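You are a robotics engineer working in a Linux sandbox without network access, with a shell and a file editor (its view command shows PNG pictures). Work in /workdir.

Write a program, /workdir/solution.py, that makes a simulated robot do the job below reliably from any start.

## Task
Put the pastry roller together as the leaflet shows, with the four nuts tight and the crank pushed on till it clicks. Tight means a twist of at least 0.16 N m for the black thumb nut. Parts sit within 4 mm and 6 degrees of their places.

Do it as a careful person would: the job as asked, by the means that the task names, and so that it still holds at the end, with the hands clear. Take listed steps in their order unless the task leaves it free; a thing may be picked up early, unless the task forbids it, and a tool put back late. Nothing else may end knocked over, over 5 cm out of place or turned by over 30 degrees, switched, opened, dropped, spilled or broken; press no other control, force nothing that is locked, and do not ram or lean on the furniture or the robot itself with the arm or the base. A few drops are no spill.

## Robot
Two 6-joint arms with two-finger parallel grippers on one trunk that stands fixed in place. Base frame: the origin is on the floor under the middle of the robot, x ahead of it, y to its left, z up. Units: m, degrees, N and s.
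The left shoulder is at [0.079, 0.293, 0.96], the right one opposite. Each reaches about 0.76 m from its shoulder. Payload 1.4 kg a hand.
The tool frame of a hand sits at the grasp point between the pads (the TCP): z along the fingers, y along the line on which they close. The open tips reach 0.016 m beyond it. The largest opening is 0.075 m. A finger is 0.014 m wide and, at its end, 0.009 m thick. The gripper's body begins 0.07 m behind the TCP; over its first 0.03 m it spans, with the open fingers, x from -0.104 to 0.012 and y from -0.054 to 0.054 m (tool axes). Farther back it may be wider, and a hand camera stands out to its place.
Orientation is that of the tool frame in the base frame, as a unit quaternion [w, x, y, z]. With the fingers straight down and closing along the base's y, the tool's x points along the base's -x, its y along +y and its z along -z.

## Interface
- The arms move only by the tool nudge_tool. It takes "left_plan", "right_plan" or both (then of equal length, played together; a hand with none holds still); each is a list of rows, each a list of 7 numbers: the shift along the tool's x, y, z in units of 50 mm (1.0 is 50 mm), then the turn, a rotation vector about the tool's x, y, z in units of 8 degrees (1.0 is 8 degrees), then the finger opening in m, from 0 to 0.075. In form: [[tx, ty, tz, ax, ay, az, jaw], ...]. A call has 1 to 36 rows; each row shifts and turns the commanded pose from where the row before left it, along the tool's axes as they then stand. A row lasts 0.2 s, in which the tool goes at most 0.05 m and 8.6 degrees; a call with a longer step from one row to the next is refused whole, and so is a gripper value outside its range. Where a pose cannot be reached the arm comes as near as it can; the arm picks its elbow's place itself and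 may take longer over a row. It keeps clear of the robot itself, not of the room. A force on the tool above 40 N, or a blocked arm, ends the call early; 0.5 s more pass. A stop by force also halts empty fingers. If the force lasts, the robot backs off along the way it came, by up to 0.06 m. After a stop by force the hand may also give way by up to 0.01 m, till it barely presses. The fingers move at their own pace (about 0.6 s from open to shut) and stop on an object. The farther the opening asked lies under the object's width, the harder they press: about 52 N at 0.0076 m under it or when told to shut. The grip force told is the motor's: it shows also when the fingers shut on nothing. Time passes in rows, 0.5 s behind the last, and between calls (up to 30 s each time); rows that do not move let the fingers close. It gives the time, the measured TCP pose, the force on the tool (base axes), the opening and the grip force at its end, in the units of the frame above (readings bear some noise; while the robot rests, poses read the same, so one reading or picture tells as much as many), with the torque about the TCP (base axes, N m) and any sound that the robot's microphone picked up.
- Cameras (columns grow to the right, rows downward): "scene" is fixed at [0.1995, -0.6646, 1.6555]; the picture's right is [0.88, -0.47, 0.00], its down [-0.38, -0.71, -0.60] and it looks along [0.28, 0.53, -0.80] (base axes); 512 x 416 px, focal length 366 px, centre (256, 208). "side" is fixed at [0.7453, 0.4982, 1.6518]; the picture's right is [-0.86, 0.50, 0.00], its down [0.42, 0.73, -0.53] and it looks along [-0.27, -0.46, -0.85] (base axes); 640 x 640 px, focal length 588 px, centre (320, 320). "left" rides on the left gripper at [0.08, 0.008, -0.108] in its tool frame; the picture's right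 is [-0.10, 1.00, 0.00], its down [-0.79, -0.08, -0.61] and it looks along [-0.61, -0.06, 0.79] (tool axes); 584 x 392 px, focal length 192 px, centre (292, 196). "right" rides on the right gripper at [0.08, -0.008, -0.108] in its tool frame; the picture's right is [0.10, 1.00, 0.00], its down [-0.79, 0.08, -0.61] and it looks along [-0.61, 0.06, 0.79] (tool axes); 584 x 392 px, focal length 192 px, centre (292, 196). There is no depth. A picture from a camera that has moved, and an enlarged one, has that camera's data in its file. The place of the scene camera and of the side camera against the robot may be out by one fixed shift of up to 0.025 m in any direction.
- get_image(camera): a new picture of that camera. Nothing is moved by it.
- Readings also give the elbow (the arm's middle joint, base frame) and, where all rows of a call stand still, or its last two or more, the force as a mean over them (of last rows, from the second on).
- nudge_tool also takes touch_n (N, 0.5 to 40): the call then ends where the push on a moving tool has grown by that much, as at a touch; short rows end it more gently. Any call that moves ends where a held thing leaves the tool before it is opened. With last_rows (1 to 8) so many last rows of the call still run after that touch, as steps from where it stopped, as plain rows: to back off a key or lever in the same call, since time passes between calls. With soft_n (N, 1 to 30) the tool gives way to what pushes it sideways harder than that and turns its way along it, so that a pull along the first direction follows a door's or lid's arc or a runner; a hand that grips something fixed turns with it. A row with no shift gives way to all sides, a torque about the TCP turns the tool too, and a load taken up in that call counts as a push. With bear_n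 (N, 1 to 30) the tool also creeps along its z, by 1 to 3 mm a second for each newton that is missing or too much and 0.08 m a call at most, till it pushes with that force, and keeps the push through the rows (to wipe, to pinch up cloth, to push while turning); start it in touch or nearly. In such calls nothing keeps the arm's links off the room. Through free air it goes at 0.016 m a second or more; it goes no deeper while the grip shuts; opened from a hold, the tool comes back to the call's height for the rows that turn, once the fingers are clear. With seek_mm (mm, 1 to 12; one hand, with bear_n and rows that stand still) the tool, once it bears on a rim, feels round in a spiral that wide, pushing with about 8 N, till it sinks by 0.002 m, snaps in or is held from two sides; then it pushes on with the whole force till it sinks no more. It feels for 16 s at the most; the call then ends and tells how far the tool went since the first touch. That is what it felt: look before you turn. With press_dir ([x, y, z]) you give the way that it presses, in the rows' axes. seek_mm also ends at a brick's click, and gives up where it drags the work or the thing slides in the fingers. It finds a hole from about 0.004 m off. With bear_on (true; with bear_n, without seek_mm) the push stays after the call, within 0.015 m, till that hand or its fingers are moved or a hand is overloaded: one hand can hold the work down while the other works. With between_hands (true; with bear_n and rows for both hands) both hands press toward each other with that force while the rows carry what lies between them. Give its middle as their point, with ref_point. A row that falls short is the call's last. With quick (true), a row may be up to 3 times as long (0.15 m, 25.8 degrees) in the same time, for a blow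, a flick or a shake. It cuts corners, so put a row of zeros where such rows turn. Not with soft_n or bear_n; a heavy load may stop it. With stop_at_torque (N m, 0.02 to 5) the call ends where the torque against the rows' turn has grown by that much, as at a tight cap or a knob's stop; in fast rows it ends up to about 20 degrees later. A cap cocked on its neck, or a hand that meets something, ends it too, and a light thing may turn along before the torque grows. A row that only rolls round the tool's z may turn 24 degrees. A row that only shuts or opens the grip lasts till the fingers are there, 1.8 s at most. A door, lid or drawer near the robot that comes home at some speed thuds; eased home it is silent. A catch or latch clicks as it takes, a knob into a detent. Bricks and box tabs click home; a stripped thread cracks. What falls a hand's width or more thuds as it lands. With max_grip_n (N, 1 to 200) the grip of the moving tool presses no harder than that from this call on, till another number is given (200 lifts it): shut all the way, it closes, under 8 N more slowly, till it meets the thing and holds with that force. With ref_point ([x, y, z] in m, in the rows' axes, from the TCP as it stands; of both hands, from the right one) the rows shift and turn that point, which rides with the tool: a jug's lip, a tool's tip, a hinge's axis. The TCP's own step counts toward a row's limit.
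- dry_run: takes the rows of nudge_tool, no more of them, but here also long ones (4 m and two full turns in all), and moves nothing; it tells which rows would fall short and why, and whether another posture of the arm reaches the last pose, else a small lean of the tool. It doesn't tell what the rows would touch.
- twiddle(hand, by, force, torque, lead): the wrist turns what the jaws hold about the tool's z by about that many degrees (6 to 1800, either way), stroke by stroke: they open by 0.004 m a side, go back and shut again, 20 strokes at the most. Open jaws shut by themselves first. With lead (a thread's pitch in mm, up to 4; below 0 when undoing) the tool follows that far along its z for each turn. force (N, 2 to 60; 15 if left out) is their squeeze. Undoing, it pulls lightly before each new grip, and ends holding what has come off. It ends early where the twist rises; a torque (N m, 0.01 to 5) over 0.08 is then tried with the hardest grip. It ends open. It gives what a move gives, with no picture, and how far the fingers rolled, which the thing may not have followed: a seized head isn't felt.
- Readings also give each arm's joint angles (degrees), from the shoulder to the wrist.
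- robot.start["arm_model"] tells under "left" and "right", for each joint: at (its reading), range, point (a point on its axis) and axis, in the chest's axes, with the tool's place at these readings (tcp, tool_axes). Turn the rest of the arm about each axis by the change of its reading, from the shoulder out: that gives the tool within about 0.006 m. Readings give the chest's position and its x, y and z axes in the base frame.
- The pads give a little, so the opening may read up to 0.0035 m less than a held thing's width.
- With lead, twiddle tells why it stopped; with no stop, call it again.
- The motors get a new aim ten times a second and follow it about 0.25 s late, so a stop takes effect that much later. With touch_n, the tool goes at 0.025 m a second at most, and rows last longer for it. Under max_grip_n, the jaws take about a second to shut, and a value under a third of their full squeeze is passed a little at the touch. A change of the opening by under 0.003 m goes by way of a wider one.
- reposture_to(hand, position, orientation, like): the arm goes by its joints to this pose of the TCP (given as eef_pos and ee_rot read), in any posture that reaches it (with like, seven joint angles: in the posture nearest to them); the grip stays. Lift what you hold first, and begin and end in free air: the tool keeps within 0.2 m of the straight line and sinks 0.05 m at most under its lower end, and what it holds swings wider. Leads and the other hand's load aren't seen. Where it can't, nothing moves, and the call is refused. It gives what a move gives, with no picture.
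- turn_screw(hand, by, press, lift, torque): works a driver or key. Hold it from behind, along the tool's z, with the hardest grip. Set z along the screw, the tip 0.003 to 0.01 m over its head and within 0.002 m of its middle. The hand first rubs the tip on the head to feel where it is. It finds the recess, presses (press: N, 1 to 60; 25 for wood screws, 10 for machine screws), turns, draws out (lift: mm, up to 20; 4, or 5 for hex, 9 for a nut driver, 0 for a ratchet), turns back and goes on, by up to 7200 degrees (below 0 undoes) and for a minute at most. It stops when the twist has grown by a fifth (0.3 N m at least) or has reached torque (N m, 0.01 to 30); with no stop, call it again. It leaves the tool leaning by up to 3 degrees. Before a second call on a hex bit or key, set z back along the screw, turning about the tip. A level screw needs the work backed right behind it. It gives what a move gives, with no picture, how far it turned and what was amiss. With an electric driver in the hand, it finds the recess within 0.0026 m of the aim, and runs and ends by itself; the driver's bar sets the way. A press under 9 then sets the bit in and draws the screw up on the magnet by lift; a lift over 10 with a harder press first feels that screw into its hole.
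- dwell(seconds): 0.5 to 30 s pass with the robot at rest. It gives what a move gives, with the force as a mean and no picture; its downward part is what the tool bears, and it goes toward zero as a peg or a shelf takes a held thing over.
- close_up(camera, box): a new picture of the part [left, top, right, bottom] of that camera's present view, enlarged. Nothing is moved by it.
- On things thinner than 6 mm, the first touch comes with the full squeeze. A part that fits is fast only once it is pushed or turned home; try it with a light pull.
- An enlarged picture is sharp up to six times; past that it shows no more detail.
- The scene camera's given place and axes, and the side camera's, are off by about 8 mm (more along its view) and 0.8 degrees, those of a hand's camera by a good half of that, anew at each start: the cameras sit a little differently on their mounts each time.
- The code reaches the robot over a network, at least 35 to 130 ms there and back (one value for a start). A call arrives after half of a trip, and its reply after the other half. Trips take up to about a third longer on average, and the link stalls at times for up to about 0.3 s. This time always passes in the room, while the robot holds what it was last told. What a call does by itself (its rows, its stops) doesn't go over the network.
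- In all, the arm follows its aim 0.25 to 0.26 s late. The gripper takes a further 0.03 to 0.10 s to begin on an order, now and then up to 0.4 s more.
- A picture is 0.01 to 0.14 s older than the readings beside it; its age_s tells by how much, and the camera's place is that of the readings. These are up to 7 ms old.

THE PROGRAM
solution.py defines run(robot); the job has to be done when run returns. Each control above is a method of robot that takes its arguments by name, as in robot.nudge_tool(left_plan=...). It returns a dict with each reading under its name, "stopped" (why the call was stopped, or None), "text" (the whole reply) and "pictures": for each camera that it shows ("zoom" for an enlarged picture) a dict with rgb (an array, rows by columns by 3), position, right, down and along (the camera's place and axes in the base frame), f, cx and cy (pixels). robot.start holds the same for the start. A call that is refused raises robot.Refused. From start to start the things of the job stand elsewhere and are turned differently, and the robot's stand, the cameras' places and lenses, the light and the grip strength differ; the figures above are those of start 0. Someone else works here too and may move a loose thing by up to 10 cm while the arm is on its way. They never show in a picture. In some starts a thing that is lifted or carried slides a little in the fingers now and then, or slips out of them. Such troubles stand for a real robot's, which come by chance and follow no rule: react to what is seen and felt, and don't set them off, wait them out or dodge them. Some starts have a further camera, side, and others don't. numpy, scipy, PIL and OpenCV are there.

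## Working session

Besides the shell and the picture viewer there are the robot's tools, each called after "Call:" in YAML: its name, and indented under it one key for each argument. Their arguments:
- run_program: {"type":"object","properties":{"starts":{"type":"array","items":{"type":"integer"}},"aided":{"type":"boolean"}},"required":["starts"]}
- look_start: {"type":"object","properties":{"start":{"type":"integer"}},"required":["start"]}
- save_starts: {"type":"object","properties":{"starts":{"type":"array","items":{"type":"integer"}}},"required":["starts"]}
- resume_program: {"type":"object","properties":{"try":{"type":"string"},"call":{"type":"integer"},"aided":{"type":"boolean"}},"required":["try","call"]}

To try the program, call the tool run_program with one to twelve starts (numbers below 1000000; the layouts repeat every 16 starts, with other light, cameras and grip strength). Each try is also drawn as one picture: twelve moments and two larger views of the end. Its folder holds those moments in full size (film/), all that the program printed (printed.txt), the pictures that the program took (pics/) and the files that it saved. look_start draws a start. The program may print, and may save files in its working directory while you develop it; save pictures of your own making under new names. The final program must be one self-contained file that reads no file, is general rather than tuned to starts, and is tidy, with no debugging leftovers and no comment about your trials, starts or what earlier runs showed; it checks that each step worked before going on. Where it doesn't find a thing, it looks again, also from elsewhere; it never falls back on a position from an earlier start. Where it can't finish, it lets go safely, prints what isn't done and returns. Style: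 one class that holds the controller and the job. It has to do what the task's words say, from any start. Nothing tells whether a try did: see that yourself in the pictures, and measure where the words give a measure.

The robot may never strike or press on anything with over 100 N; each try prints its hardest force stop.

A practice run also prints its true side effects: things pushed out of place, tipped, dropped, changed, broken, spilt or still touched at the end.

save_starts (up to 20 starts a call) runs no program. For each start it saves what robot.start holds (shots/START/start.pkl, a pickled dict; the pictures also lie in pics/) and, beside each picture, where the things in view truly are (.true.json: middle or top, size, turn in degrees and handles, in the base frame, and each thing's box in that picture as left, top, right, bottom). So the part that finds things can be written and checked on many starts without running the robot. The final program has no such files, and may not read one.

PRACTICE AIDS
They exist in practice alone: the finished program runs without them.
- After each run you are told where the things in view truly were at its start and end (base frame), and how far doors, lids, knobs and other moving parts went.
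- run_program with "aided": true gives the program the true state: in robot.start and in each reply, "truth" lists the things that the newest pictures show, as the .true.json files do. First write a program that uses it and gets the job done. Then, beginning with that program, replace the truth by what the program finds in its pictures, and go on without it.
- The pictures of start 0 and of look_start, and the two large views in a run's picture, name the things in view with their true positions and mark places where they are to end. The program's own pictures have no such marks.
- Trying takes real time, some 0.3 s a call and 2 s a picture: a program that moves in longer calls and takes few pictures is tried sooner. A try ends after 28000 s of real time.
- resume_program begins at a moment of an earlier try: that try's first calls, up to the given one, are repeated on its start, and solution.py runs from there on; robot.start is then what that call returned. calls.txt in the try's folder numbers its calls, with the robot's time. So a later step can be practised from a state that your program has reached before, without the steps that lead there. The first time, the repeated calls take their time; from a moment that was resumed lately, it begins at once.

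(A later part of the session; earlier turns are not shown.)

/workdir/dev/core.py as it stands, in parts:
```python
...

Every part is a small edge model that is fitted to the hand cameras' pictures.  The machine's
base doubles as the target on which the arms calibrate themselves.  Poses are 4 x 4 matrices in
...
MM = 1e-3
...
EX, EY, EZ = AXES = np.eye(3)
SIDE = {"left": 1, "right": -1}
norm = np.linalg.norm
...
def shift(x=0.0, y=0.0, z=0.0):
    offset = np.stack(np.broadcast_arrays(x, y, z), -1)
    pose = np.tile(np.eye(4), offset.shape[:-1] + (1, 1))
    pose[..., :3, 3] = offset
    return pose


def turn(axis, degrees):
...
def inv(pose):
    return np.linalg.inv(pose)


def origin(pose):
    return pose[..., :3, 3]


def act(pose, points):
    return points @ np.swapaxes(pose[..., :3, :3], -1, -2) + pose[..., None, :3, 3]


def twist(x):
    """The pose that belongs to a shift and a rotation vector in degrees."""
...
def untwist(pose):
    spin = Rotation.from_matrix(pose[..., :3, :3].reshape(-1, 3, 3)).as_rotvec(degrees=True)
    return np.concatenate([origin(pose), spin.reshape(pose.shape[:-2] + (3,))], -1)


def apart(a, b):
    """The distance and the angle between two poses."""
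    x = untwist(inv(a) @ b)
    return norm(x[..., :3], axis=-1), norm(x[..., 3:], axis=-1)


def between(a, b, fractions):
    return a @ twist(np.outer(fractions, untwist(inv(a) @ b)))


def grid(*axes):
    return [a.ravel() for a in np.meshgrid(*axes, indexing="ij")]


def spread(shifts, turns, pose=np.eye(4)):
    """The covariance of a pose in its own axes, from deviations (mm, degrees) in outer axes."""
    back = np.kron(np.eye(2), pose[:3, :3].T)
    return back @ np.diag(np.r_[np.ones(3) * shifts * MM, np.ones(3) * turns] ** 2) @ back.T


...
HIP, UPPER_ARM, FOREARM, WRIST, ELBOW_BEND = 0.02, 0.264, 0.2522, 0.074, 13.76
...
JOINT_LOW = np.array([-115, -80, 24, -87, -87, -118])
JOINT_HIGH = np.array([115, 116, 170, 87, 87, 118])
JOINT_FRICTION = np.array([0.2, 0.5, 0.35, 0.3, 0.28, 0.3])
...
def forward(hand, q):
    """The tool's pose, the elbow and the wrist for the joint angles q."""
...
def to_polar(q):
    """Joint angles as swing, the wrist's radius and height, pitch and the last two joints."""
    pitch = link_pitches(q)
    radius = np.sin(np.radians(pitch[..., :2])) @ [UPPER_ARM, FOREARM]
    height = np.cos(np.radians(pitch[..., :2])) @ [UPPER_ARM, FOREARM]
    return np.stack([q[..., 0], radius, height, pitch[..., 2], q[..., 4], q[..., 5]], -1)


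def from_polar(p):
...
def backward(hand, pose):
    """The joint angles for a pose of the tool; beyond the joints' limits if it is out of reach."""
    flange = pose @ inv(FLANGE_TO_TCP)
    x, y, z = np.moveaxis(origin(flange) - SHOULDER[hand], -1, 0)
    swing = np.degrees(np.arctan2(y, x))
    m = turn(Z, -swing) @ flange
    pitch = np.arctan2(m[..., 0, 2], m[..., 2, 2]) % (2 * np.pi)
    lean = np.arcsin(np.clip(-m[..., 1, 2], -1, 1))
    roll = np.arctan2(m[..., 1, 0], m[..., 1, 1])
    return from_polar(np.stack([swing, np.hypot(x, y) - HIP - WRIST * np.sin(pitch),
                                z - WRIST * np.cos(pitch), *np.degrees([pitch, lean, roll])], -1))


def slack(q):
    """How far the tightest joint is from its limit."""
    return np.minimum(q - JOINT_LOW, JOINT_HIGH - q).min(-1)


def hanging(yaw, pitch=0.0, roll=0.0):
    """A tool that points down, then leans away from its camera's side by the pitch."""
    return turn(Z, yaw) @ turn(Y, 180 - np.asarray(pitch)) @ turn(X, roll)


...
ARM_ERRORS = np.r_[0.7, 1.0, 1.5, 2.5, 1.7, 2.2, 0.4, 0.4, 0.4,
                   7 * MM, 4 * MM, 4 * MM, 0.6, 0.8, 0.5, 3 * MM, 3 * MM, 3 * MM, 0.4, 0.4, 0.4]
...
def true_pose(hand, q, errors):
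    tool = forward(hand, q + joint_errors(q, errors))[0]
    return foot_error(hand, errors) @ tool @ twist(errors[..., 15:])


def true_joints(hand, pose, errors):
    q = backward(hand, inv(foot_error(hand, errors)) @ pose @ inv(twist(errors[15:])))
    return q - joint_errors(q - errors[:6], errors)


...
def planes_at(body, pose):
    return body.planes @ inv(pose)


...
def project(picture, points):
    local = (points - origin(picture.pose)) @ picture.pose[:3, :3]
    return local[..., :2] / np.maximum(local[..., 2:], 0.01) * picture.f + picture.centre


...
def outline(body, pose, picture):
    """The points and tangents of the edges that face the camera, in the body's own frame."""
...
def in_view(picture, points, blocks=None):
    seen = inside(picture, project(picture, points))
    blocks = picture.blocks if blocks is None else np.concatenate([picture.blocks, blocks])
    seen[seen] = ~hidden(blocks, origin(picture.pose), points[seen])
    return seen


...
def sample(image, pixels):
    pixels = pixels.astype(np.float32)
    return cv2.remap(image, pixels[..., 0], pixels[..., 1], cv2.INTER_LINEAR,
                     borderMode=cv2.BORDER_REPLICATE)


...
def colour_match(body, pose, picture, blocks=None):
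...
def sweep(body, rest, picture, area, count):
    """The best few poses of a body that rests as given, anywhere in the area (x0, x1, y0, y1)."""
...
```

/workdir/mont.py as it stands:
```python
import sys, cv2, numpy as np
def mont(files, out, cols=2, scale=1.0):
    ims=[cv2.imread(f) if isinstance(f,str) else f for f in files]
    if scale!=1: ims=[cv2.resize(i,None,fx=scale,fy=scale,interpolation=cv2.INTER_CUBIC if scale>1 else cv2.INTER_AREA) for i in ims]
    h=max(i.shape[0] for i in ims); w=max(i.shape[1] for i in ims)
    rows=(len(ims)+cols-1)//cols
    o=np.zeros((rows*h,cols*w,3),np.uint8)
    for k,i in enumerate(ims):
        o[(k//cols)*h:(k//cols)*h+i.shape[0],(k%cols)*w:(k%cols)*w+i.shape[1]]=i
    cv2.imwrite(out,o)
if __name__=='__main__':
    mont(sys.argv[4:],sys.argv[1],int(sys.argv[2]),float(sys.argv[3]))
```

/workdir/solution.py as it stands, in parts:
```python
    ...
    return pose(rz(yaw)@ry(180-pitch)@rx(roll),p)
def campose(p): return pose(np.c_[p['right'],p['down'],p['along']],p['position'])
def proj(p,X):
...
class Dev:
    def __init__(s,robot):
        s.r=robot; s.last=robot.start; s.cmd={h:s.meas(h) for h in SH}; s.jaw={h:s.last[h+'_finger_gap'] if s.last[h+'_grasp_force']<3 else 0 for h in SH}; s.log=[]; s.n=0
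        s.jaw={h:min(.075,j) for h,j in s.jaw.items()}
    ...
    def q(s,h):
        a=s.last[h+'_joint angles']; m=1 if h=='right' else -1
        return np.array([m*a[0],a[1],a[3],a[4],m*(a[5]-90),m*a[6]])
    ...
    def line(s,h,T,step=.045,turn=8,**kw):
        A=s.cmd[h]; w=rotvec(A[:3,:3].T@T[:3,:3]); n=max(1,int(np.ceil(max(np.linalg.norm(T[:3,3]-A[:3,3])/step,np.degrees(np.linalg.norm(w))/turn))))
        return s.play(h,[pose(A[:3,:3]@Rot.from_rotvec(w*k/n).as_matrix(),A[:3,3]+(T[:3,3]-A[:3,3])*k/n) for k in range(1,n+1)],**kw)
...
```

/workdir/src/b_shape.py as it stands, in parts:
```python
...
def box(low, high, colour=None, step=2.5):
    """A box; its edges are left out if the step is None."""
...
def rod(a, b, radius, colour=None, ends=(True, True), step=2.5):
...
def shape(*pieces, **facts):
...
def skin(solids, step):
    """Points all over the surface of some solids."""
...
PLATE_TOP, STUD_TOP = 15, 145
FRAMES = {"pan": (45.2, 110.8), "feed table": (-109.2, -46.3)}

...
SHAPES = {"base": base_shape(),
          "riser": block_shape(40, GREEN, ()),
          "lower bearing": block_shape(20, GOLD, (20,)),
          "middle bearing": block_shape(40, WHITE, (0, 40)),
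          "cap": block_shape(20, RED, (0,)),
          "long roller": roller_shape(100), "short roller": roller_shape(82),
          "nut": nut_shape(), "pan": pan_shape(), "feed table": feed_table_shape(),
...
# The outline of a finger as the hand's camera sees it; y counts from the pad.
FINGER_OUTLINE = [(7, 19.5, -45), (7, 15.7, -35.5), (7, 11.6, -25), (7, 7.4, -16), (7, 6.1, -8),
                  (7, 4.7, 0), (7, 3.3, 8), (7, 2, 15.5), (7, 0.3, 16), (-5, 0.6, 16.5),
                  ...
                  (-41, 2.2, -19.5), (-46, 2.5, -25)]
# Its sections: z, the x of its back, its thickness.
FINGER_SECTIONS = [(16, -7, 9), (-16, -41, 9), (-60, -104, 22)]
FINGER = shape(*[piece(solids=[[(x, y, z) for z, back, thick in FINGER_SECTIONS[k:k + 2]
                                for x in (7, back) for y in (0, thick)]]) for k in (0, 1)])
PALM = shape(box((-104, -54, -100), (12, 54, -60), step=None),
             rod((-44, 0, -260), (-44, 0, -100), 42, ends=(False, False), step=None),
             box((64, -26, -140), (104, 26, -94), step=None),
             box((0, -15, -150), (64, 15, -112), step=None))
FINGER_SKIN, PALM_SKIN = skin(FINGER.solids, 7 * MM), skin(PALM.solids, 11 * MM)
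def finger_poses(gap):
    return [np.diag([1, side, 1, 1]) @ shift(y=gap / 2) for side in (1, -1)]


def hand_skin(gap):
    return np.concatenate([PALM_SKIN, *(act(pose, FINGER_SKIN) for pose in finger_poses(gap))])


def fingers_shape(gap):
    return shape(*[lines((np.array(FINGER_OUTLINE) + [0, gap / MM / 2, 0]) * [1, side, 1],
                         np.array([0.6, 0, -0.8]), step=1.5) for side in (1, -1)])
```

View /workdir/v/a.png

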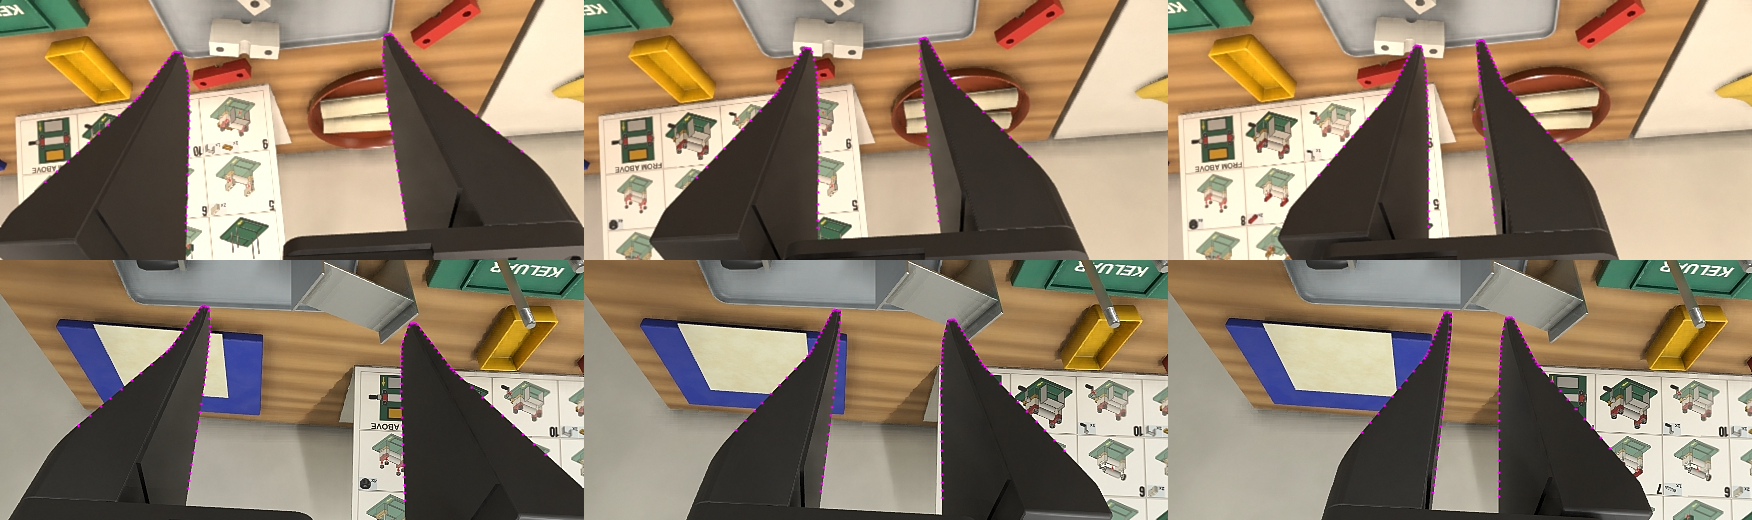

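```bash
cd /workdir; python3 - <<'E'
import re
s=open('src/b_shape.py').read()
a=s.index('FINGER_OUTLINE = ['); b=s.index('# Its sections')
s=s[:a]+'''FINGER_OUTLINE = [(7, 21.6, -44.4), (7, 17.7, -35), (7, 13.3, -24.5), (7, 8.3, -12.5),
                  (7, 7.2, -8.9), (7, 5.6, 0.2), (7, 4.2, 8.3), (7, 2.6, 16.8), (7, 0.1, 16),
                  (-3.9, 0.3, 17.6), (-7.5, 0.2, 13.1), (-11.5, 0.2, 8.6), (-17.1, 0.2, 2.7),
                  (-23.8, 0.6, -5.2), (-30.7, 1.2, -12.2), (-38.7, 1.7, -21.4), (-43.9, 2.1, -26.9)]
'''+s[b:]
s=s.replace("[(16, -7, 9), (-16, -41, 9), (-60, -104, 22)]","[(16, -7, 9), (-14, -37, 9.5), (-60, -104, 27)]")
open('src/b_shape.py','w').write(s)
E
cat > src/d_ctl.py <<'E'
# ------------------------------------------------------------------------------- the workplace

TABLE = 0.74                                 # first guess; the base's own height corrects it
BENCH = (0.15, 0.78, -0.68, 0.70)            # where parts are looked for: x0, x1, y0, y1
CELL, MAP_CORNER, MAP_SIZE = 2 * MM, np.array([-0.2, -0.9]), (580, 900)
MARGINS = np.array([1.5, 5, 12, 24]) * MM    # the grades of clearance
TRUNK = shape(box((-200, -420, 0), (135, 420, 900), step=None),
              *[rod((60, y, 0), (60, y, 1000), 60, step=None) for y in (300, -300)])
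KIT = {"riser": 2, "lower bearing": 2, "middle bearing": 2, "cap": 2, "nut": 4, "pan": 1,
       "feed table": 1, "long roller": 1, "short roller": 1, "crank": 1}
NO_BLOCKS = np.zeros((0, 12, 4))


class Assembler:
    """The controller of both arms and the job that they do."""

    def __init__(self, robot):
        self.robot = robot
        count = len(ARM_ERRORS)
        self.state = np.r_[np.zeros(2 * count), 0.42, 0, TABLE, 0]
        self.doubt = np.diag(np.r_[ARM_ERRORS, ARM_ERRORS, 0.3, 0.3, 0.03, 90] ** 2)
        self.arms = [Record(name=name, slots=slice(k * count, (k + 1) * count), way=np.zeros(6),
                            jaw=0.075, load=None, grip=None, mount=None, white=np.ones(3))
                     for k, name in enumerate(SIDE)]
        self.base = Record(kind="base", body=SHAPES["base"], pose=None, placed=True)
        self.things = []
        self.surveyed = False
        self.read(robot.start)
        for arm in self.arms:
            arm.aim = arm.q

    # -------------------------------------------------------------------------------- the arms

    def read(self, reply):
        self.reply = reply
        for arm in self.arms:
            a, mirror = reply[arm.name + "_joint angles"], -SIDE[arm.name]
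            arm.q = np.array([mirror * a[0], a[1], a[3], a[4], mirror * (a[5] - 90), mirror * a[6]])
            arm.gap = reply[arm.name + "_finger_gap"]

    def pose(self, arm, q=None):
        return true_pose(arm.name, arm.q if q is None else q, self.state[arm.slots])

    def joints(self, arm, pose):
        return true_joints(arm.name, pose, self.state[arm.slots])

    def send(self, arm, aims, jaws=None, **options):
        """Plays one row for each of the aims; tells whether all of them ran."""
        jaws = np.broadcast_to(arm.jaw if jaws is None else jaws, len(aims))
        for first in range(0, len(aims), 36):
            part = aims[first:first + 36]
            poses = forward(arm.name, np.r_[[arm.aim], part])[0]
            rows = untwist(inv(poses[:-1]) @ poses[1:]) / np.repeat([0.05, 8], 3)
            rows = np.c_[rows, jaws[first:first + 36]]
            self.read(self.robot.nudge_tool(**{arm.name + "_plan": rows.tolist()}, **options))
            arm.aim, arm.jaw = part[-1], rows[-1, 6]
            if self.reply["stopped"] or "out of reach" in self.reply["text"]:
                arm.aim, arm.way = arm.q, np.zeros(6)
                return False
        return True

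    def follow(self, arm, path, pace=0.035, free=True, rest=0, **options):
        """Moves along a path of joint angles at a pace (m a row), leading the joints' friction."""
        path = np.array(path)
        tools = forward(arm.name, path)[0]
        length, angle = apart(tools[:-1], tools[1:])
        pace = np.broadcast_to(pace, len(path))[1:]
        clock = np.r_[0, np.cumsum(np.maximum(length / pace, angle / np.minimum(6.3, 400 * pace)))]
        ticks = np.linspace(0, clock[-1], int(np.ceil(clock[-1] + 1e-6)) + 1)[1:]
        if len(ticks) > 3:
            ticks = np.r_[ticks[:-1], clock[-1] - 0.3, clock[-1]]
        rows = np.stack([np.interp(ticks, clock, joint) for joint in path.T], 1)
        offset = arm.aim - path[0] - JOINT_FRICTION * arm.way
        aims, turning = [], path[0]
        for q in rows:
            moves = (q - turning) * arm.way > 0
            moves |= np.abs(q - turning) > 0.07
            arm.way = np.where(moves, np.sign(q - turning), arm.way)
            turning = np.where(moves, q, turning)
            aims.append(turning + offset + JOINT_FRICTION * arm.way)
        done = self.send(arm, np.array(aims + aims[-1:] * rest), **options)
        if done and free:
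            arm.aim = arm.q + JOINT_FRICTION * arm.way
        return done

    def straight(self, arm, start, goal):
        distance, angle = apart(start, goal)
        count = 2 + int(max(distance / 0.005, angle / 2))
        return self.joints(arm, between(start, goal, np.linspace(0, 1, count)))

    def glide(self, arm, goal, pace=0.015, start=None, **options):
        """Moves the tool along a straight line."""
        path = self.straight(arm, self.pose(arm) if start is None else start, goal)
        return self.follow(arm, np.clip(path, JOINT_LOW - 2, JOINT_HIGH + 2), pace, **options)

    def settle(self, arm, goal, within=0.7 * MM, tries=4):
        """Corrects the tool's pose in free air till the readings agree with the goal."""
        for _ in range(tries):
            distance, angle = apart(self.pose(arm), goal)
            if distance + angle * MM < 1.4 * within or not self.glide(arm, goal):
                break

    def set_jaws(self, arm, opening, **options):
        rows = 2 + int(abs(opening - arm.gap) / 0.03)
        return self.send(arm, np.tile(arm.aim, (rows, 1)), opening, **options)

    # ----------------------------------------------------------------------------- clear paths

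    def relief(self, skip=(), extra=()):
        """Height maps of the workplace, one for each grade of clearance."""
        bodies = [(t.body, t.pose) for t in self.things
                  if not any(t is other for other in (*skip, *(arm.load for arm in self.arms)))]
        bodies += [(TRUNK, np.eye(4)), *extra]
        heights = np.full(MAP_SIZE, self.table() + (0.004 if self.surveyed else 0.16), np.float32)
        solids = [act(pose, corners) for body, pose in bodies for corners in body.solids]
        layer = np.zeros(MAP_SIZE, np.float32)
        for corners in sorted(solids, key=lambda c: c[:, 2].max()):
            cells = np.round((corners[:, 1::-1] - MAP_CORNER[::-1]) / CELL * 16).astype(np.int32)
            cv2.fillConvexPoly(layer, cv2.convexHull(cells), float(corners[:, 2].max()), shift=4)
        # Beyond the farthest part stand other things, the tall leaflet among them.
        far = max([0.62] + [t.farthest for t in self.things if not t.placed]) + 0.025
        beyond = np.maximum(0, MAP_CORNER[0] + CELL * np.arange(MAP_SIZE[0]) - far)[:, None]
        heights = np.maximum(np.maximum(heights, layer), self.table() + 2.5 * beyond)
        discs = [cv2.getStructuringElement(cv2.MORPH_ELLIPSE, (2 * int(m / CELL) + 1,) * 2)
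                 for m in MARGINS]
        return np.stack([cv2.dilate(heights.astype(np.float32), disc) + margin
                         for disc, margin in zip(discs, MARGINS)])

    def table(self):
        return self.state[-2]

    @staticmethod
    def grade(relief, points):
        """How many of the margins a cloud of points keeps; 0 is a collision."""
        cells = np.round((points[..., :2] - MAP_CORNER) / CELL).astype(int)
        i, j = cells[..., 0].clip(0, MAP_SIZE[0] - 1), cells[..., 1].clip(0, MAP_SIZE[1] - 1)
        return (points[..., 2] > relief[:, i, j]).all(-1).sum(0)

    def clearance(self, arm, relief, q, gap, load=None):
        """The grade of clearance of hand, forearm and load (points in the tool's frame)."""
        tool, (_, elbow, wrist) = self.pose(arm, q), forward(arm.name, q)
        forearm = wrist[..., None, :] + np.linspace(0, 0.8, 18)[:, None] * (elbow - wrist)[..., None, :]
        hand = act(tool, hand_skin(gap) if load is None else np.r_[hand_skin(gap), load])
        grade = np.minimum(self.grade(relief, hand), self.grade(relief[2:], forearm - 0.035 * EZ) * 2)
        over_rims = hand[..., :len(PALM_SKIN), 2].min(-1) > self.table() + 0.014
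        return grade * over_rims

    def load_skin(self, arm):
        return None if arm.load is None else act(arm.grip, skin(arm.load.body.solids, 8 * MM))

    def route(self, arm, goal, relief):
        """The lowest clear path to the goal's joint angles, and the clearance along it."""
        gap, load = max(arm.gap, arm.jaw), self.load_skin(arm)
        ends, best = to_polar(np.array([arm.q, goal])), (-np.inf, None, None)
        reach = UPPER_ARM + FOREARM - 0.004
        for rise, pull in zip(*grid((-1, 0, 0.03, 0.06, 0.1, 0.15, 0.21), (0, 0.06))):
            vias = ends - [0, pull, 0, 0, 0, 0]
            vias[:, 2] = np.maximum(vias[:, 2], min(0.38, ends[:, 2].max() + rise))
            vias[:, 1] = np.clip(vias[:, 1], 0.14, np.sqrt(reach ** 2 - vias[:, 2] ** 2))
            corners = [ends[0], *(vias if rise >= 0 or pull else []), ends[1]]
            path = [ends[:1]]
            for a, b in zip(corners, corners[1:]):
                count = 1 + int(norm((b - a) * [0.008, 1, 1, 0.004, 0.004, 0.002]) / 0.011)
                path.append(np.linspace(a, b, count + 1)[1:])
            limits = np.minimum(JOINT_LOW, arm.q), np.maximum(JOINT_HIGH, arm.q)
            path = np.clip(from_polar(np.concatenate(path)), *limits)
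            grades = self.clearance(arm, relief, path, gap, load)
            places = origin(self.pose(arm, path))
            wanted = np.minimum(*(grades[k] + norm(places - places[k], axis=1) // 0.035
                                  for k in (0, -1))).clip(0, len(MARGINS))
            merit = -np.sum(np.maximum(0, wanted - grades) * np.where(grades, 1, 100))
            if merit > best[0]:
                best = merit, path, grades
            if merit == 0:
                break
        return best[1:] if best[0] > -100 else (None, None)

    def travel(self, arm, goal, relief=None):
        """Takes the arm to the goal's joint angles, the other one being out of the way."""
        for other in self.arms:
            if other is not arm and np.abs(other.q - self.rest_joints(other)).max() > 12:
                self.drive(other, self.rest_joints(other), self.relief())
        return self.drive(arm, goal, self.relief() if relief is None else relief)

    def drive(self, arm, goal, relief):
        path, grades = self.route(arm, goal, relief)
        if path is None:
            return False
        return self.follow(arm, path, np.array([0.01, 0.01, 0.015, 0.025, 0.038])[grades], rest=1)

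    @staticmethod
    def rest_joints(arm):
        return np.array([50 * SIDE[arm.name], -10, 112, 74, 0, 0])

    # -------------------------------------------------------------------------------- pictures

    def photo(self, arm, box=None):
        """A picture of the arm's camera, enlarged to the box if one is given."""
        reply = (self.robot.get_image(camera=arm.name) if box is None else
                 self.robot.close_up(camera=arm.name, box=[float(b) for b in box]))
        data = next(iter(reply["pictures"].values()))
        rgb = np.asarray(data["rgb"])
        picture = Record(arm=arm, q=arm.q, gap=arm.gap, rgb=rgb, f=data["f"], white=arm.white,
                         centre=np.array([data["cx"], data["cy"]]) - 0.5, colours=None,
                         smooth=cv2.GaussianBlur(rgb.astype(np.float32), (0, 0), 0.7))
        if arm.mount is None:
            camera = shift(*data["position"])
            camera[:3, :3] = np.c_[data["right"], data["down"], data["along"]]
            arm.mount = twist(untwist(inv(forward(arm.name, arm.q)[0]) @ camera))
        return self.register(picture)

    def register(self, picture):
        """Places a picture by the present calibration."""
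        picture.tool = self.pose(picture.arm, picture.q)
        picture.pose = picture.tool @ picture.arm.mount
        picture.blocks = np.concatenate([planes_at(PALM, picture.tool)[:2]] + [
            planes_at(FINGER, picture.tool @ finger) for finger in finger_poses(picture.gap)])
        return picture

    def photo_of(self, arm, points, border=0.02):
        """A picture enlarged to just show the points with a border around them."""
        full = self.robot.start["pictures"][arm.name]
        size = np.array(np.shape(full["rgb"])[1::-1])
        camera = Record(pose=self.pose(arm) @ arm.mount, f=full["f"], centre=size / 2)
        around = points[:, None] + border * np.r_[AXES, -AXES]
        pixels = project(camera, around.reshape(-1, 3)).clip(0, size)
        half = size / 2 * np.clip((np.ptp(pixels, axis=0) / size).max(), 1 / 6, 1)
        middle = np.clip((pixels.min(0) + pixels.max(0)) / 2, half, size - half)
        return self.photo(arm, np.r_[middle - half, middle + half] if half[0] < 0.48 * size[0] else None)

    def viewpoints(self, arm, target, distance, relief):
        """Yields joint angles from which the camera looks down on the target, best first."""
        yaw, pitch, roll, farther = grid(np.arange(-120, 121, 15), np.arange(-40, 51, 7.5),
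                                         (-30, -20, -10, 0, 10, 20, 30), (1, 1.2))
        sight = np.array([-0.19, 0, 0.98])
        tools = (shift(*target) @ hanging(yaw, pitch, roll)
                 @ shift(*(-origin(arm.mount) - np.outer(farther * distance, sight)).T))
        q = self.joints(arm, tools)
        slant = np.degrees(np.arccos(-tools[:, 2, :3] @ sight))
        cost = slant + 0.1 * np.abs(yaw) + 0.2 * np.abs(roll) + 40 * farther
        usable = np.flatnonzero(slack(q) > 3)
        for k in usable[np.argsort(cost[usable])][:400]:
            if self.clearance(arm, relief, q[k], max(arm.gap, arm.jaw), self.load_skin(arm)) > 3:
                yield q[k], cost[k]

    def look_at(self, arm, target, distance, unlike=()):
        """Brings the camera over the target, in a posture unlike the given ones."""
        relief = self.relief()
        views = self.viewpoints(arm, target, distance, relief)
        if len(unlike):
            views = sorted(views, key=lambda view: view[1] - min(
                norm((view[0] - q) * [1, 1, 1, 1, 1, 0.5]) for q in unlike))
        return any(self.travel(arm, q, relief) for (q, _), _ in zip(views, range(4)))

    # ----------------------------------------------------------------------------- calibration

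    def calibrate_mount(self, arm):
        """Finds the camera's place on the hand from the fingers, and its colour cast."""
        picture = self.photo(arm, (146, 150, 438, 346))
        picture.blocks, fingers = NO_BLOCKS, fingers_shape(arm.gap)
        doubt = spread(np.array([4, 4, 8]), 0.3, inv(arm.mount))
        starts = arm.mount[:3, :3] @ np.array(grid((-6, 0, 6), (-6, 0, 6), (-6, 6))) * MM
        best = max((fit(fingers, start, [picture], doubt, (3, 1.5, 0.7, 0.3), mean=picture.tool)
                    for start in picture.tool @ shift(*starts)), key=lambda found: found.score)
        if best.score > 0.5:
            arm.mount = inv(best.pose) @ picture.pose
        backs = np.stack(grid([7 * MM], (arm.gap / 2 + 6 * MM) * np.array([1, -1]),
                              np.linspace(-35, -15, 20) * MM), 1)
        grey = np.median(sample(picture.smooth, project(picture, act(best.pose, backs))[None])[0], 0)
        arm.white = (grey / grey.mean()).astype(np.float32)
        return best.score > 0.5

    def base_pose(self, state):
        return shift(*np.moveaxis(state[..., -4:-1], -1, 0)) @ turn(Z, state[..., -1])

    def sight_base(self, pictures, widths=(3, 1.5, 0.7, 0.4), starts=()):
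        """Fits the base in pictures from one posture and updates the calibration with that.

        Gives the base's pose as the hand has to take it in this posture, or None.
        """
        arm, q = pictures[0].arm, pictures[0].q
        tool, base = self.register(pictures[0]).tool, self.base_pose(self.state)
        for picture in pictures[1:]:
            self.register(picture)
        nudges = np.r_[ARM_ERRORS, ARM_ERRORS, MM, MM, MM, 1] * 0.01
        states = self.state + np.diag(nudges)
        seen = inv(base) @ tool @ inv(true_pose(arm.name, q, states[:, arm.slots]))
        slopes = untwist(seen @ self.base_pose(states)).T / nudges
        wobble = slopes[:, arm.slots][:, -6:]
        self.doubt[-4:, -4:] += np.diag([0.2 * MM, 0.2 * MM, 0, 0.05]) ** 2
        doubt = slopes @ self.doubt @ slopes.T + wobble @ spread(0.8, 0.15) @ wobble.T
        blocks = self.blocks(self.base, pictures[0])
        found = max((fit(self.base.body, start, pictures, doubt, widths, blocks, base)
                     for start in (starts if len(starts) else [base])), key=lambda f: f.score)
        if found.score < 0.4 or found.share < 0.15:
            return None
        gain = self.doubt @ slopes.T @ inv(doubt)
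        left = inv(inv(doubt) + found.information) + spread(0.2, 0.03)
        self.state = self.state + gain @ untwist(inv(base) @ found.pose)
        self.doubt = self.doubt - gain @ (doubt - left) @ gain.T
        self.base.pose = self.base_pose(self.state)
        return self.pose(arm, q) @ inv(tool) @ found.pose

    def find_base(self, arm):
        """Searches for the base from several places; gives the picture that shows it."""
        known = [] if self.base.pose is None else [origin(self.base.pose)[:2]]
        for x, y in known + [(0.42, y * SIDE[arm.name]) for y in (0.12, -0.1, 0.35)]:
            if not self.look_at(arm, (x, y, self.table()), 0.42):
                continue
            picture = self.photo(arm)
            starts = sweep(self.base.body, shift(z=self.table()), picture, BENCH, 3)
            starts = [start for start in starts if colour_match(self.base.body, start, picture) > 0.5]
            if starts and self.base.pose is None:
                self.state[-4:-2] = origin(starts[0])[:2]
                self.state[-1] = np.degrees(np.arctan2(starts[0][1, 0], starts[0][0, 0]))
            if starts and self.sight_base([picture], (12, 8, 5, 3, 2, 1), starts[:1]) is not None:
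                return picture
        raise LookupError("the base was not found")

    def calibrate(self):
        """Has each arm look at the base in several postures."""
        prior, pictures = self.doubt.copy(), []
        for arm in self.arms[::-1]:
            self.set_jaws(arm, 0.075)
            self.photo(arm)
            self.look_at(arm, (0.42, 0.25 * SIDE[arm.name], self.table()), 0.42)
            self.calibrate_mount(arm)
            own = [self.find_base(arm)]
            for _ in range(4):
                middle = origin(self.base.pose) + 0.04 * EZ
                self.look_at(arm, middle, 0.34, [picture.q for picture in own])
                own.append(self.photo_of(arm, act(self.base.pose, self.base.body.corners)))
                self.sight_base(own[-1:], (10, 6, 3, 1.5, 0.7))
            pictures += own
        self.doubt = prior
        for picture in pictures:
            self.sight_base([picture])
        self.things.append(self.base)

    # ----------------------------------------------------------------------- finding the parts

    def blocks(self, thing, picture):
        """The solids of the other things that may hide this one."""
        loads = [(arm.load, self.pose(arm) @ arm.grip) for arm in self.arms if arm.load is not None]
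        others = [(t, t.pose) for t in self.things if not any(t is load for load, _ in loads)]
        return np.concatenate([NO_BLOCKS] + [planes_at(t.body, pose) for t, pose in others + loads
                                             if t is not thing and norm(
                                                 origin(pose - thing.pose)) < 0.25])

    def survey(self):
        pictures = []
        for arm in self.arms:
            for x, y in ((0.29, 0.16), (0.55, 0.16), (0.55, 0.47), (0.29, 0.47)):
                if self.look_at(arm, (x, y * SIDE[arm.name], self.table()), 0.38):
                    pictures.append(self.photo(arm, (146, 0, 438, 196)))
        return pictures
E
cat > dev/wrap.py <<'E'


# ===== development wrapper =====
import pickle, time, traceback
np.set_printoptions(linewidth=200, suppress=True, precision=2)
_LOG = open('log.txt', 'w', buffering=1)
def S6(x): return np.round(np.r_[x[:3]*1e3, x[3:]], 1)
def P6(T): return np.round(np.r_[T[:3,3]*1e3, np.degrees(np.arctan2(T[1,0],T[0,0])), np.degrees(np.arccos(np.clip(T[2,2],-1,1)))], 1)
class Spy:
    def __init__(s, r): s._r=r; s.start=r.start; s.Refused=r.Refused; s.n=0; s.truth=r.start.get('truth'); s.t=r.start.get('t',0); s.last=None
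    def __getattr__(s, name):
        f=getattr(s._r,name)
        def call(**k):
            s.n+=1; r=f(**k); s.last=r; s.t=r.get('t',s.t)
            if r.get('truth') is not None and r.get('pictures'): s.truth=r['truth']
            if r.get('stopped'): log('   STOPPED', name, r['stopped'])
            for key in r:
                if 'out of reach' in key or 'sound' in key or 'heard' in key: log('   NOTE', key, r[key])
            return r
        return call
SPY=[None]
def log(*a): print('[%d %.0f]'%(SPY[0].n, SPY[0].t), *a, file=_LOG)
_fit=fit; LASTFIT=[]
def fit(body, pose, pictures, covariance, widths, blocks=None, mean=None):
    f=_fit(body,pose,pictures,covariance,widths,blocks,mean); LASTFIT.append((body,f,pictures,blocks,pose)); del LASTFIT[:-40]; return f
def overlay(picture, items, name):
    im=np.ascontiguousarray(picture.rgb[:,:,::-1])
    for body,pose,blocks,col in items:
        pts=act(pose,outline(body,pose,picture)[0]); pts=pts[in_view(picture,pts,blocks)]
        for u in project(picture,pts): cv2.circle(im,(int(u[0]*16),int(u[1]*16)),8,col,-1,cv2.LINE_AA,4)
    cv2.imwrite(name,im,[cv2.IMWRITE_JPEG_QUALITY,88])
class Dev(Assembler):
    def __init__(s, robot):
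        SPY[0]=Spy(robot); s.shots=[]; super().__init__(SPY[0])
    def photo(s, arm, box=None):
        p=super().photo(arm,box); p.n=SPY[0].n; p.truth=SPY[0].truth
        s.shots.append(dict(n=p.n,arm=arm.name,q=p.q,gap=p.gap,f=p.f,centre=p.centre,pose=p.pose,tool=p.tool,white=p.white,truth=p.truth,box=box)); return p
    def calibrate_mount(s, arm):
        m=arm.mount.copy(); ok=super().calibrate_mount(arm); log('mount',arm.name,ok,S6(untwist(m@inv(arm.mount))),'score %.2f'%max(f[1].score for f in LASTFIT[-18:]),arm.white); return ok
    def sight_base(s, pictures, *a, **k):
        b=s.base_pose(s.state); r=super().sight_base(pictures,*a,**k); body,f,_,blocks,_=LASTFIT[-1]
        log('base',pictures[0].arm.name,'pic',pictures[0].n,'score %.2f share %.2f'%(f.score,f.share),'innov',S6(untwist(inv(b)@f.pose)),'->',s.state[-4:]*[1e3,1e3,1e3,1],'' if r is not None else 'FAILED')
        if r is None or f.score<.5: overlay(pictures[0],[(body,f.pose,blocks,(255,0,255))],'o%04d_base.jpg'%pictures[0].n)
        return r
    def drive(s, arm, goal, relief):
        ok=super().drive(arm,goal,relief)
        if not ok: log('drive failed',arm.name,arm.q,goal)
        return ok
    def dump(s, name='state.pkl', **more):
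        pickle.dump(dict(state=s.state,doubt=s.doubt,arms=[dict(vars(a),load=None if a.load is None else [t is a.load for t in s.things].index(True)) for a in s.arms],things=[{k:v for k,v in vars(t).items() if k!='body'} for t in s.things],shots=s.shots,surveyed=s.surveyed,**more),open(name,'wb'))
    def restore(s, name):
        d=pickle.load(open(name,'rb')); s.state,s.doubt,s.surveyed=d['state'],d['doubt'],d['surveyed']
        s.things=[Record(**t,body=SHAPES[t['kind']]) for t in d['things']]; s.base=s.things[0]
        s.arms=[Record(**a) for a in d['arms']]
        for a in s.arms: a.load=None if a.load is None else s.things[a.load]
        return d
E
cat > dev/r1.py <<'E'
def run(robot):
    t0=time.process_time(); a=Dev(robot)
    try:
        a.calibrate(); ps=a.survey()
        for arm in a.arms: log(arm.name, a.state[arm.slots]/ARM_ERRORS)
        a.dump(survey=[p.n for p in ps])
    except Exception: print(traceback.format_exc()[-900:]); a.dump()
    print('cpu',time.process_time()-t0)
E
cat > mk.sh <<'E'
#!/bin/bash
cd /workdir; cat src/*.py > dev/core.py; cat dev/core.py dev/wrap.py "$@" > solution.py; python3 -m py_compile solution.py
E
chmod +x mk.sh; ./mk.sh dev/r1.py
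```

```text
(no output)
```

Call:
run_program:
  starts: [16,24]
  aided: true

```text
start 16: the program ran to its end; ended at 80 s after 32 calls; force stops 0; side effects: none; picture: runs/007_start16/film.png
truly, at the start (base frame, m): pastry roller base middle [0.421, -0.153, 0.812], turned 173.0 degrees; riser block middle [0.386, 0.248, 0.764], turned -156.0 degrees; riser block middle [0.637, -0.156, 0.76], turned -153.0 degrees; lower bearing middle [0.551, 0.212, 0.754], turned 45.0 degrees; lower bearing middle [0.66, 0.385, 0.75], turned 43.0 degrees; middle bearing middle [0.537, 0.397, 0.76], turned -85.0 degrees; middle bearing middle [0.707, -0.054, 0.76], turned -21.0 degrees; bearing cap middle [0.483, 0.141, 0.754], turned -173.0 degrees; bearing cap middle [0.504, 0.277, 0.754], turned 86.0 degrees; long drive roller middle [0.396, -0.491, 0.767], turned -171.0 degrees; short top roller middle [0.469, -0.47, 0.767], turned -171.0 degrees; feed table middle [0.628, -0.262, 0.787], turned 175.0 degrees; flour pan middle [0.538, -0.405, 0.757], turned -81.0 degrees; black thumb nut middle [0.385, 0.366, 0.749], turned 37.0 degrees; black thumb nut middle [0.572, -0.043, 0.749], turned -73.0 degrees; black thumb nut middle [0.454, 0.056, 0.753], turned 50.0 degrees
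truly, at the end (base frame, m): pastry roller base middle [0.421, -0.153, 0.812], turned 173.0 degrees; riser block middle [0.386, 0.248, 0.764], turned -156.0 degrees; riser block middle [0.637, -0.156, 0.76], turned -153.0 degrees; lower bearing middle [0.551, 0.212, 0.754], turned 45.0 degrees; lower bearing middle [0.66, 0.385, 0.75], turned 43.0 degrees; middle bearing middle [0.537, 0.397, 0.76], turned -85.0 degrees; middle bearing middle [0.707, -0.054, 0.76], turned -21.0 degrees; bearing cap middle [0.483, 0.141, 0.754], turned -173.0 degrees; bearing cap middle [0.504, 0.277, 0.754], turned 86.0 degrees; long drive roller middle [0.396, -0.491, 0.767], turned -171.0 degrees; short top roller middle [0.469, -0.47, 0.767], turned -171.0 degrees; feed table middle [0.628, -0.262, 0.787], turned 175.0 degrees; flour pan middle [0.538, -0.405, 0.757], turned -81.0 degrees; black thumb nut middle [0.385, 0.366, 0.749], turned 37.0 degrees; black thumb nut middle [0.572, -0.043, 0.749], turned -73.0 degrees; black thumb nut middle [0.454, 0.056, 0.753], turned 50.0 degrees
Traceback (most recent call last):
  File "solution.py", line 1026, in run
    a.calibrate(); ps=a.survey()
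    ~~~~~~~~~~~^^
  File "solution.py", line 938, in calibrate
    own = [self.find_base(arm)]
           ~~~~~~~~~~~~~~^^^^^
  File "solution.py", line 928, in find_base
    raise LookupError("the base was not found")
LookupError: the base was not found

cpu 11.867103055000001

start 24: the program ran to its end; ended at 24 s after 11 calls; force stops 0; side effects: none; picture: runs/007_start24/film.png
truly, at the start (base frame, m): pastry roller base middle [0.367, -0.261, 0.812], turned 88.0 degrees; riser block middle [0.302, 0.17, 0.764], turned -110.0 degrees; riser block middle [0.357, -0.014, 0.764], turned 66.0 degrees; lower bearing middle [0.39, 0.035, 0.754], turned -90.0 degrees; lower bearing middle [0.448, -0.115, 0.75], turned -77.0 degrees; middle bearing middle [0.594, 0.099, 0.76], turned 160.0 degrees; middle bearing middle [0.612, -0.005, 0.76], turned 166.0 degrees; bearing cap middle [0.501, 0.121, 0.754], turned 31.0 degrees; bearing cap middle [0.41, 0.27, 0.75], turned 81.0 degrees; long drive roller middle [0.286, -0.567, 0.767], turned 180.0 degrees; short top roller middle [0.361, -0.558, 0.767], turned 180.0 degrees; feed table middle [0.491, -0.518, 0.791], turned 21.0 degrees; flour pan middle [0.6, -0.323, 0.753], turned 96.0 degrees; black thumb nut middle [0.271, 0.272, 0.749], turned 170.0 degrees; black thumb nut middle [0.361, 0.103, 0.753], turned 180.0 degrees; black thumb nut middle [0.257, 0.061, 0.753], turned -10.0 degrees
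truly, at the end (base frame, m): pastry roller base middle [0.367, -0.261, 0.812], turned 88.0 degrees; riser block middle [0.302, 0.17, 0.764], turned -110.0 degrees; riser block middle [0.357, -0.014, 0.764], turned 66.0 degrees; lower bearing middle [0.39, 0.035, 0.754], turned -90.0 degrees; lower bearing middle [0.448, -0.115, 0.75], turned -77.0 degrees; middle bearing middle [0.594, 0.099, 0.76], turned 160.0 degrees; middle bearing middle [0.612, -0.005, 0.76], turned 166.0 degrees; bearing cap middle [0.501, 0.121, 0.754], turned 31.0 degrees; bearing cap middle [0.41, 0.27, 0.75], turned 81.0 degrees; long drive roller middle [0.286, -0.567, 0.767], turned 180.0 degrees; short top roller middle [0.361, -0.558, 0.767], turned 180.0 degrees; feed table middle [0.491, -0.518, 0.791], turned 21.0 degrees; flour pan middle [0.6, -0.323, 0.753], turned 96.0 degrees; black thumb nut middle [0.271, 0.272, 0.749], turned 170.0 degrees; black thumb nut middle [0.361, 0.103, 0.753], turned 180.0 degrees; black thumb nut middle [0.257, 0.061, 0.753], turned -10.0 degrees
Traceback (most recent call last):
  File "solution.py", line 1026, in run
    a.calibrate(); ps=a.survey()
    ~~~~~~~~~~~^^
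  File "solution.py", line 938, in calibrate
    own = [self.find_base(arm)]
           ~~~~~~~~~~~~~~^^^^^
  File "solution.py", line 928, in find_base
    raise LookupError("the base was not found")
LookupError: the base was not found

cpu 5.296900103
```

```bash
cd /workdir; cat runs/007_start16/log.txt runs/007_start24/log.txt; python3 mont.py v/a.png 4 0.8 runs/007_start16/pics/0[0-9][1-9]*.png runs/007_start24/pics/0*right.png; wc -l solution.py
```

```text
[5 9] mount right True [ 4.7 -7.4 -6.5 -0.1 -0.2 -0. ] score 0.80 [1.04 1.01 0.95]
[9 15] base right pic 9 score 0.61 share 0.66 innov [ 2.8 -8.  -3.4 -2.3  1.2 -2.4] -> [ 425.14 -153.16  734.69  177.42] 
[11 24] base right pic 11 score 0.69 share 0.96 innov [ 3.6  7.3  3.5  3.7  0.6 -1.2] -> [ 419.16 -149.28  739.34  173.56] 
[14 35] base right pic 14 score 0.65 share 1.00 innov [ 1.3  3.5 -2.2  1.1 -0.1 -0.2] -> [ 416.58 -149.37  739.39  173.01] 
[17 45] base right pic 17 score 0.67 share 0.98 innov [ 1.5  0.3 -0.6 -0.3 -0.4 -0. ] -> [ 416.19 -150.96  737.59  172.4 ] 
[19 53] base right pic 19 score 0.63 share 1.00 innov [-1.   1.3  0.1  0.1  0.1 -0.2] -> [ 416.71 -151.82  738.68  172.36] 
[24 60] mount left True [-9.  -2.   2.2  0.1  0.1  0.2] score 0.74 [1.07 1.02 0.91]
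[5 9] mount right True [-1.2 -3.7 -6.1 -0.1 -0.2  0.1] score 0.84 [1.09 1.   0.91]
[9 15] base right pic 9 score 0.33 share 0.69 innov [ 8.3 -1.4  2.5  4.4 -1.2  9.8] -> [ 374.   -152.    740.     78.46] FAILED
1030 solution.py
```

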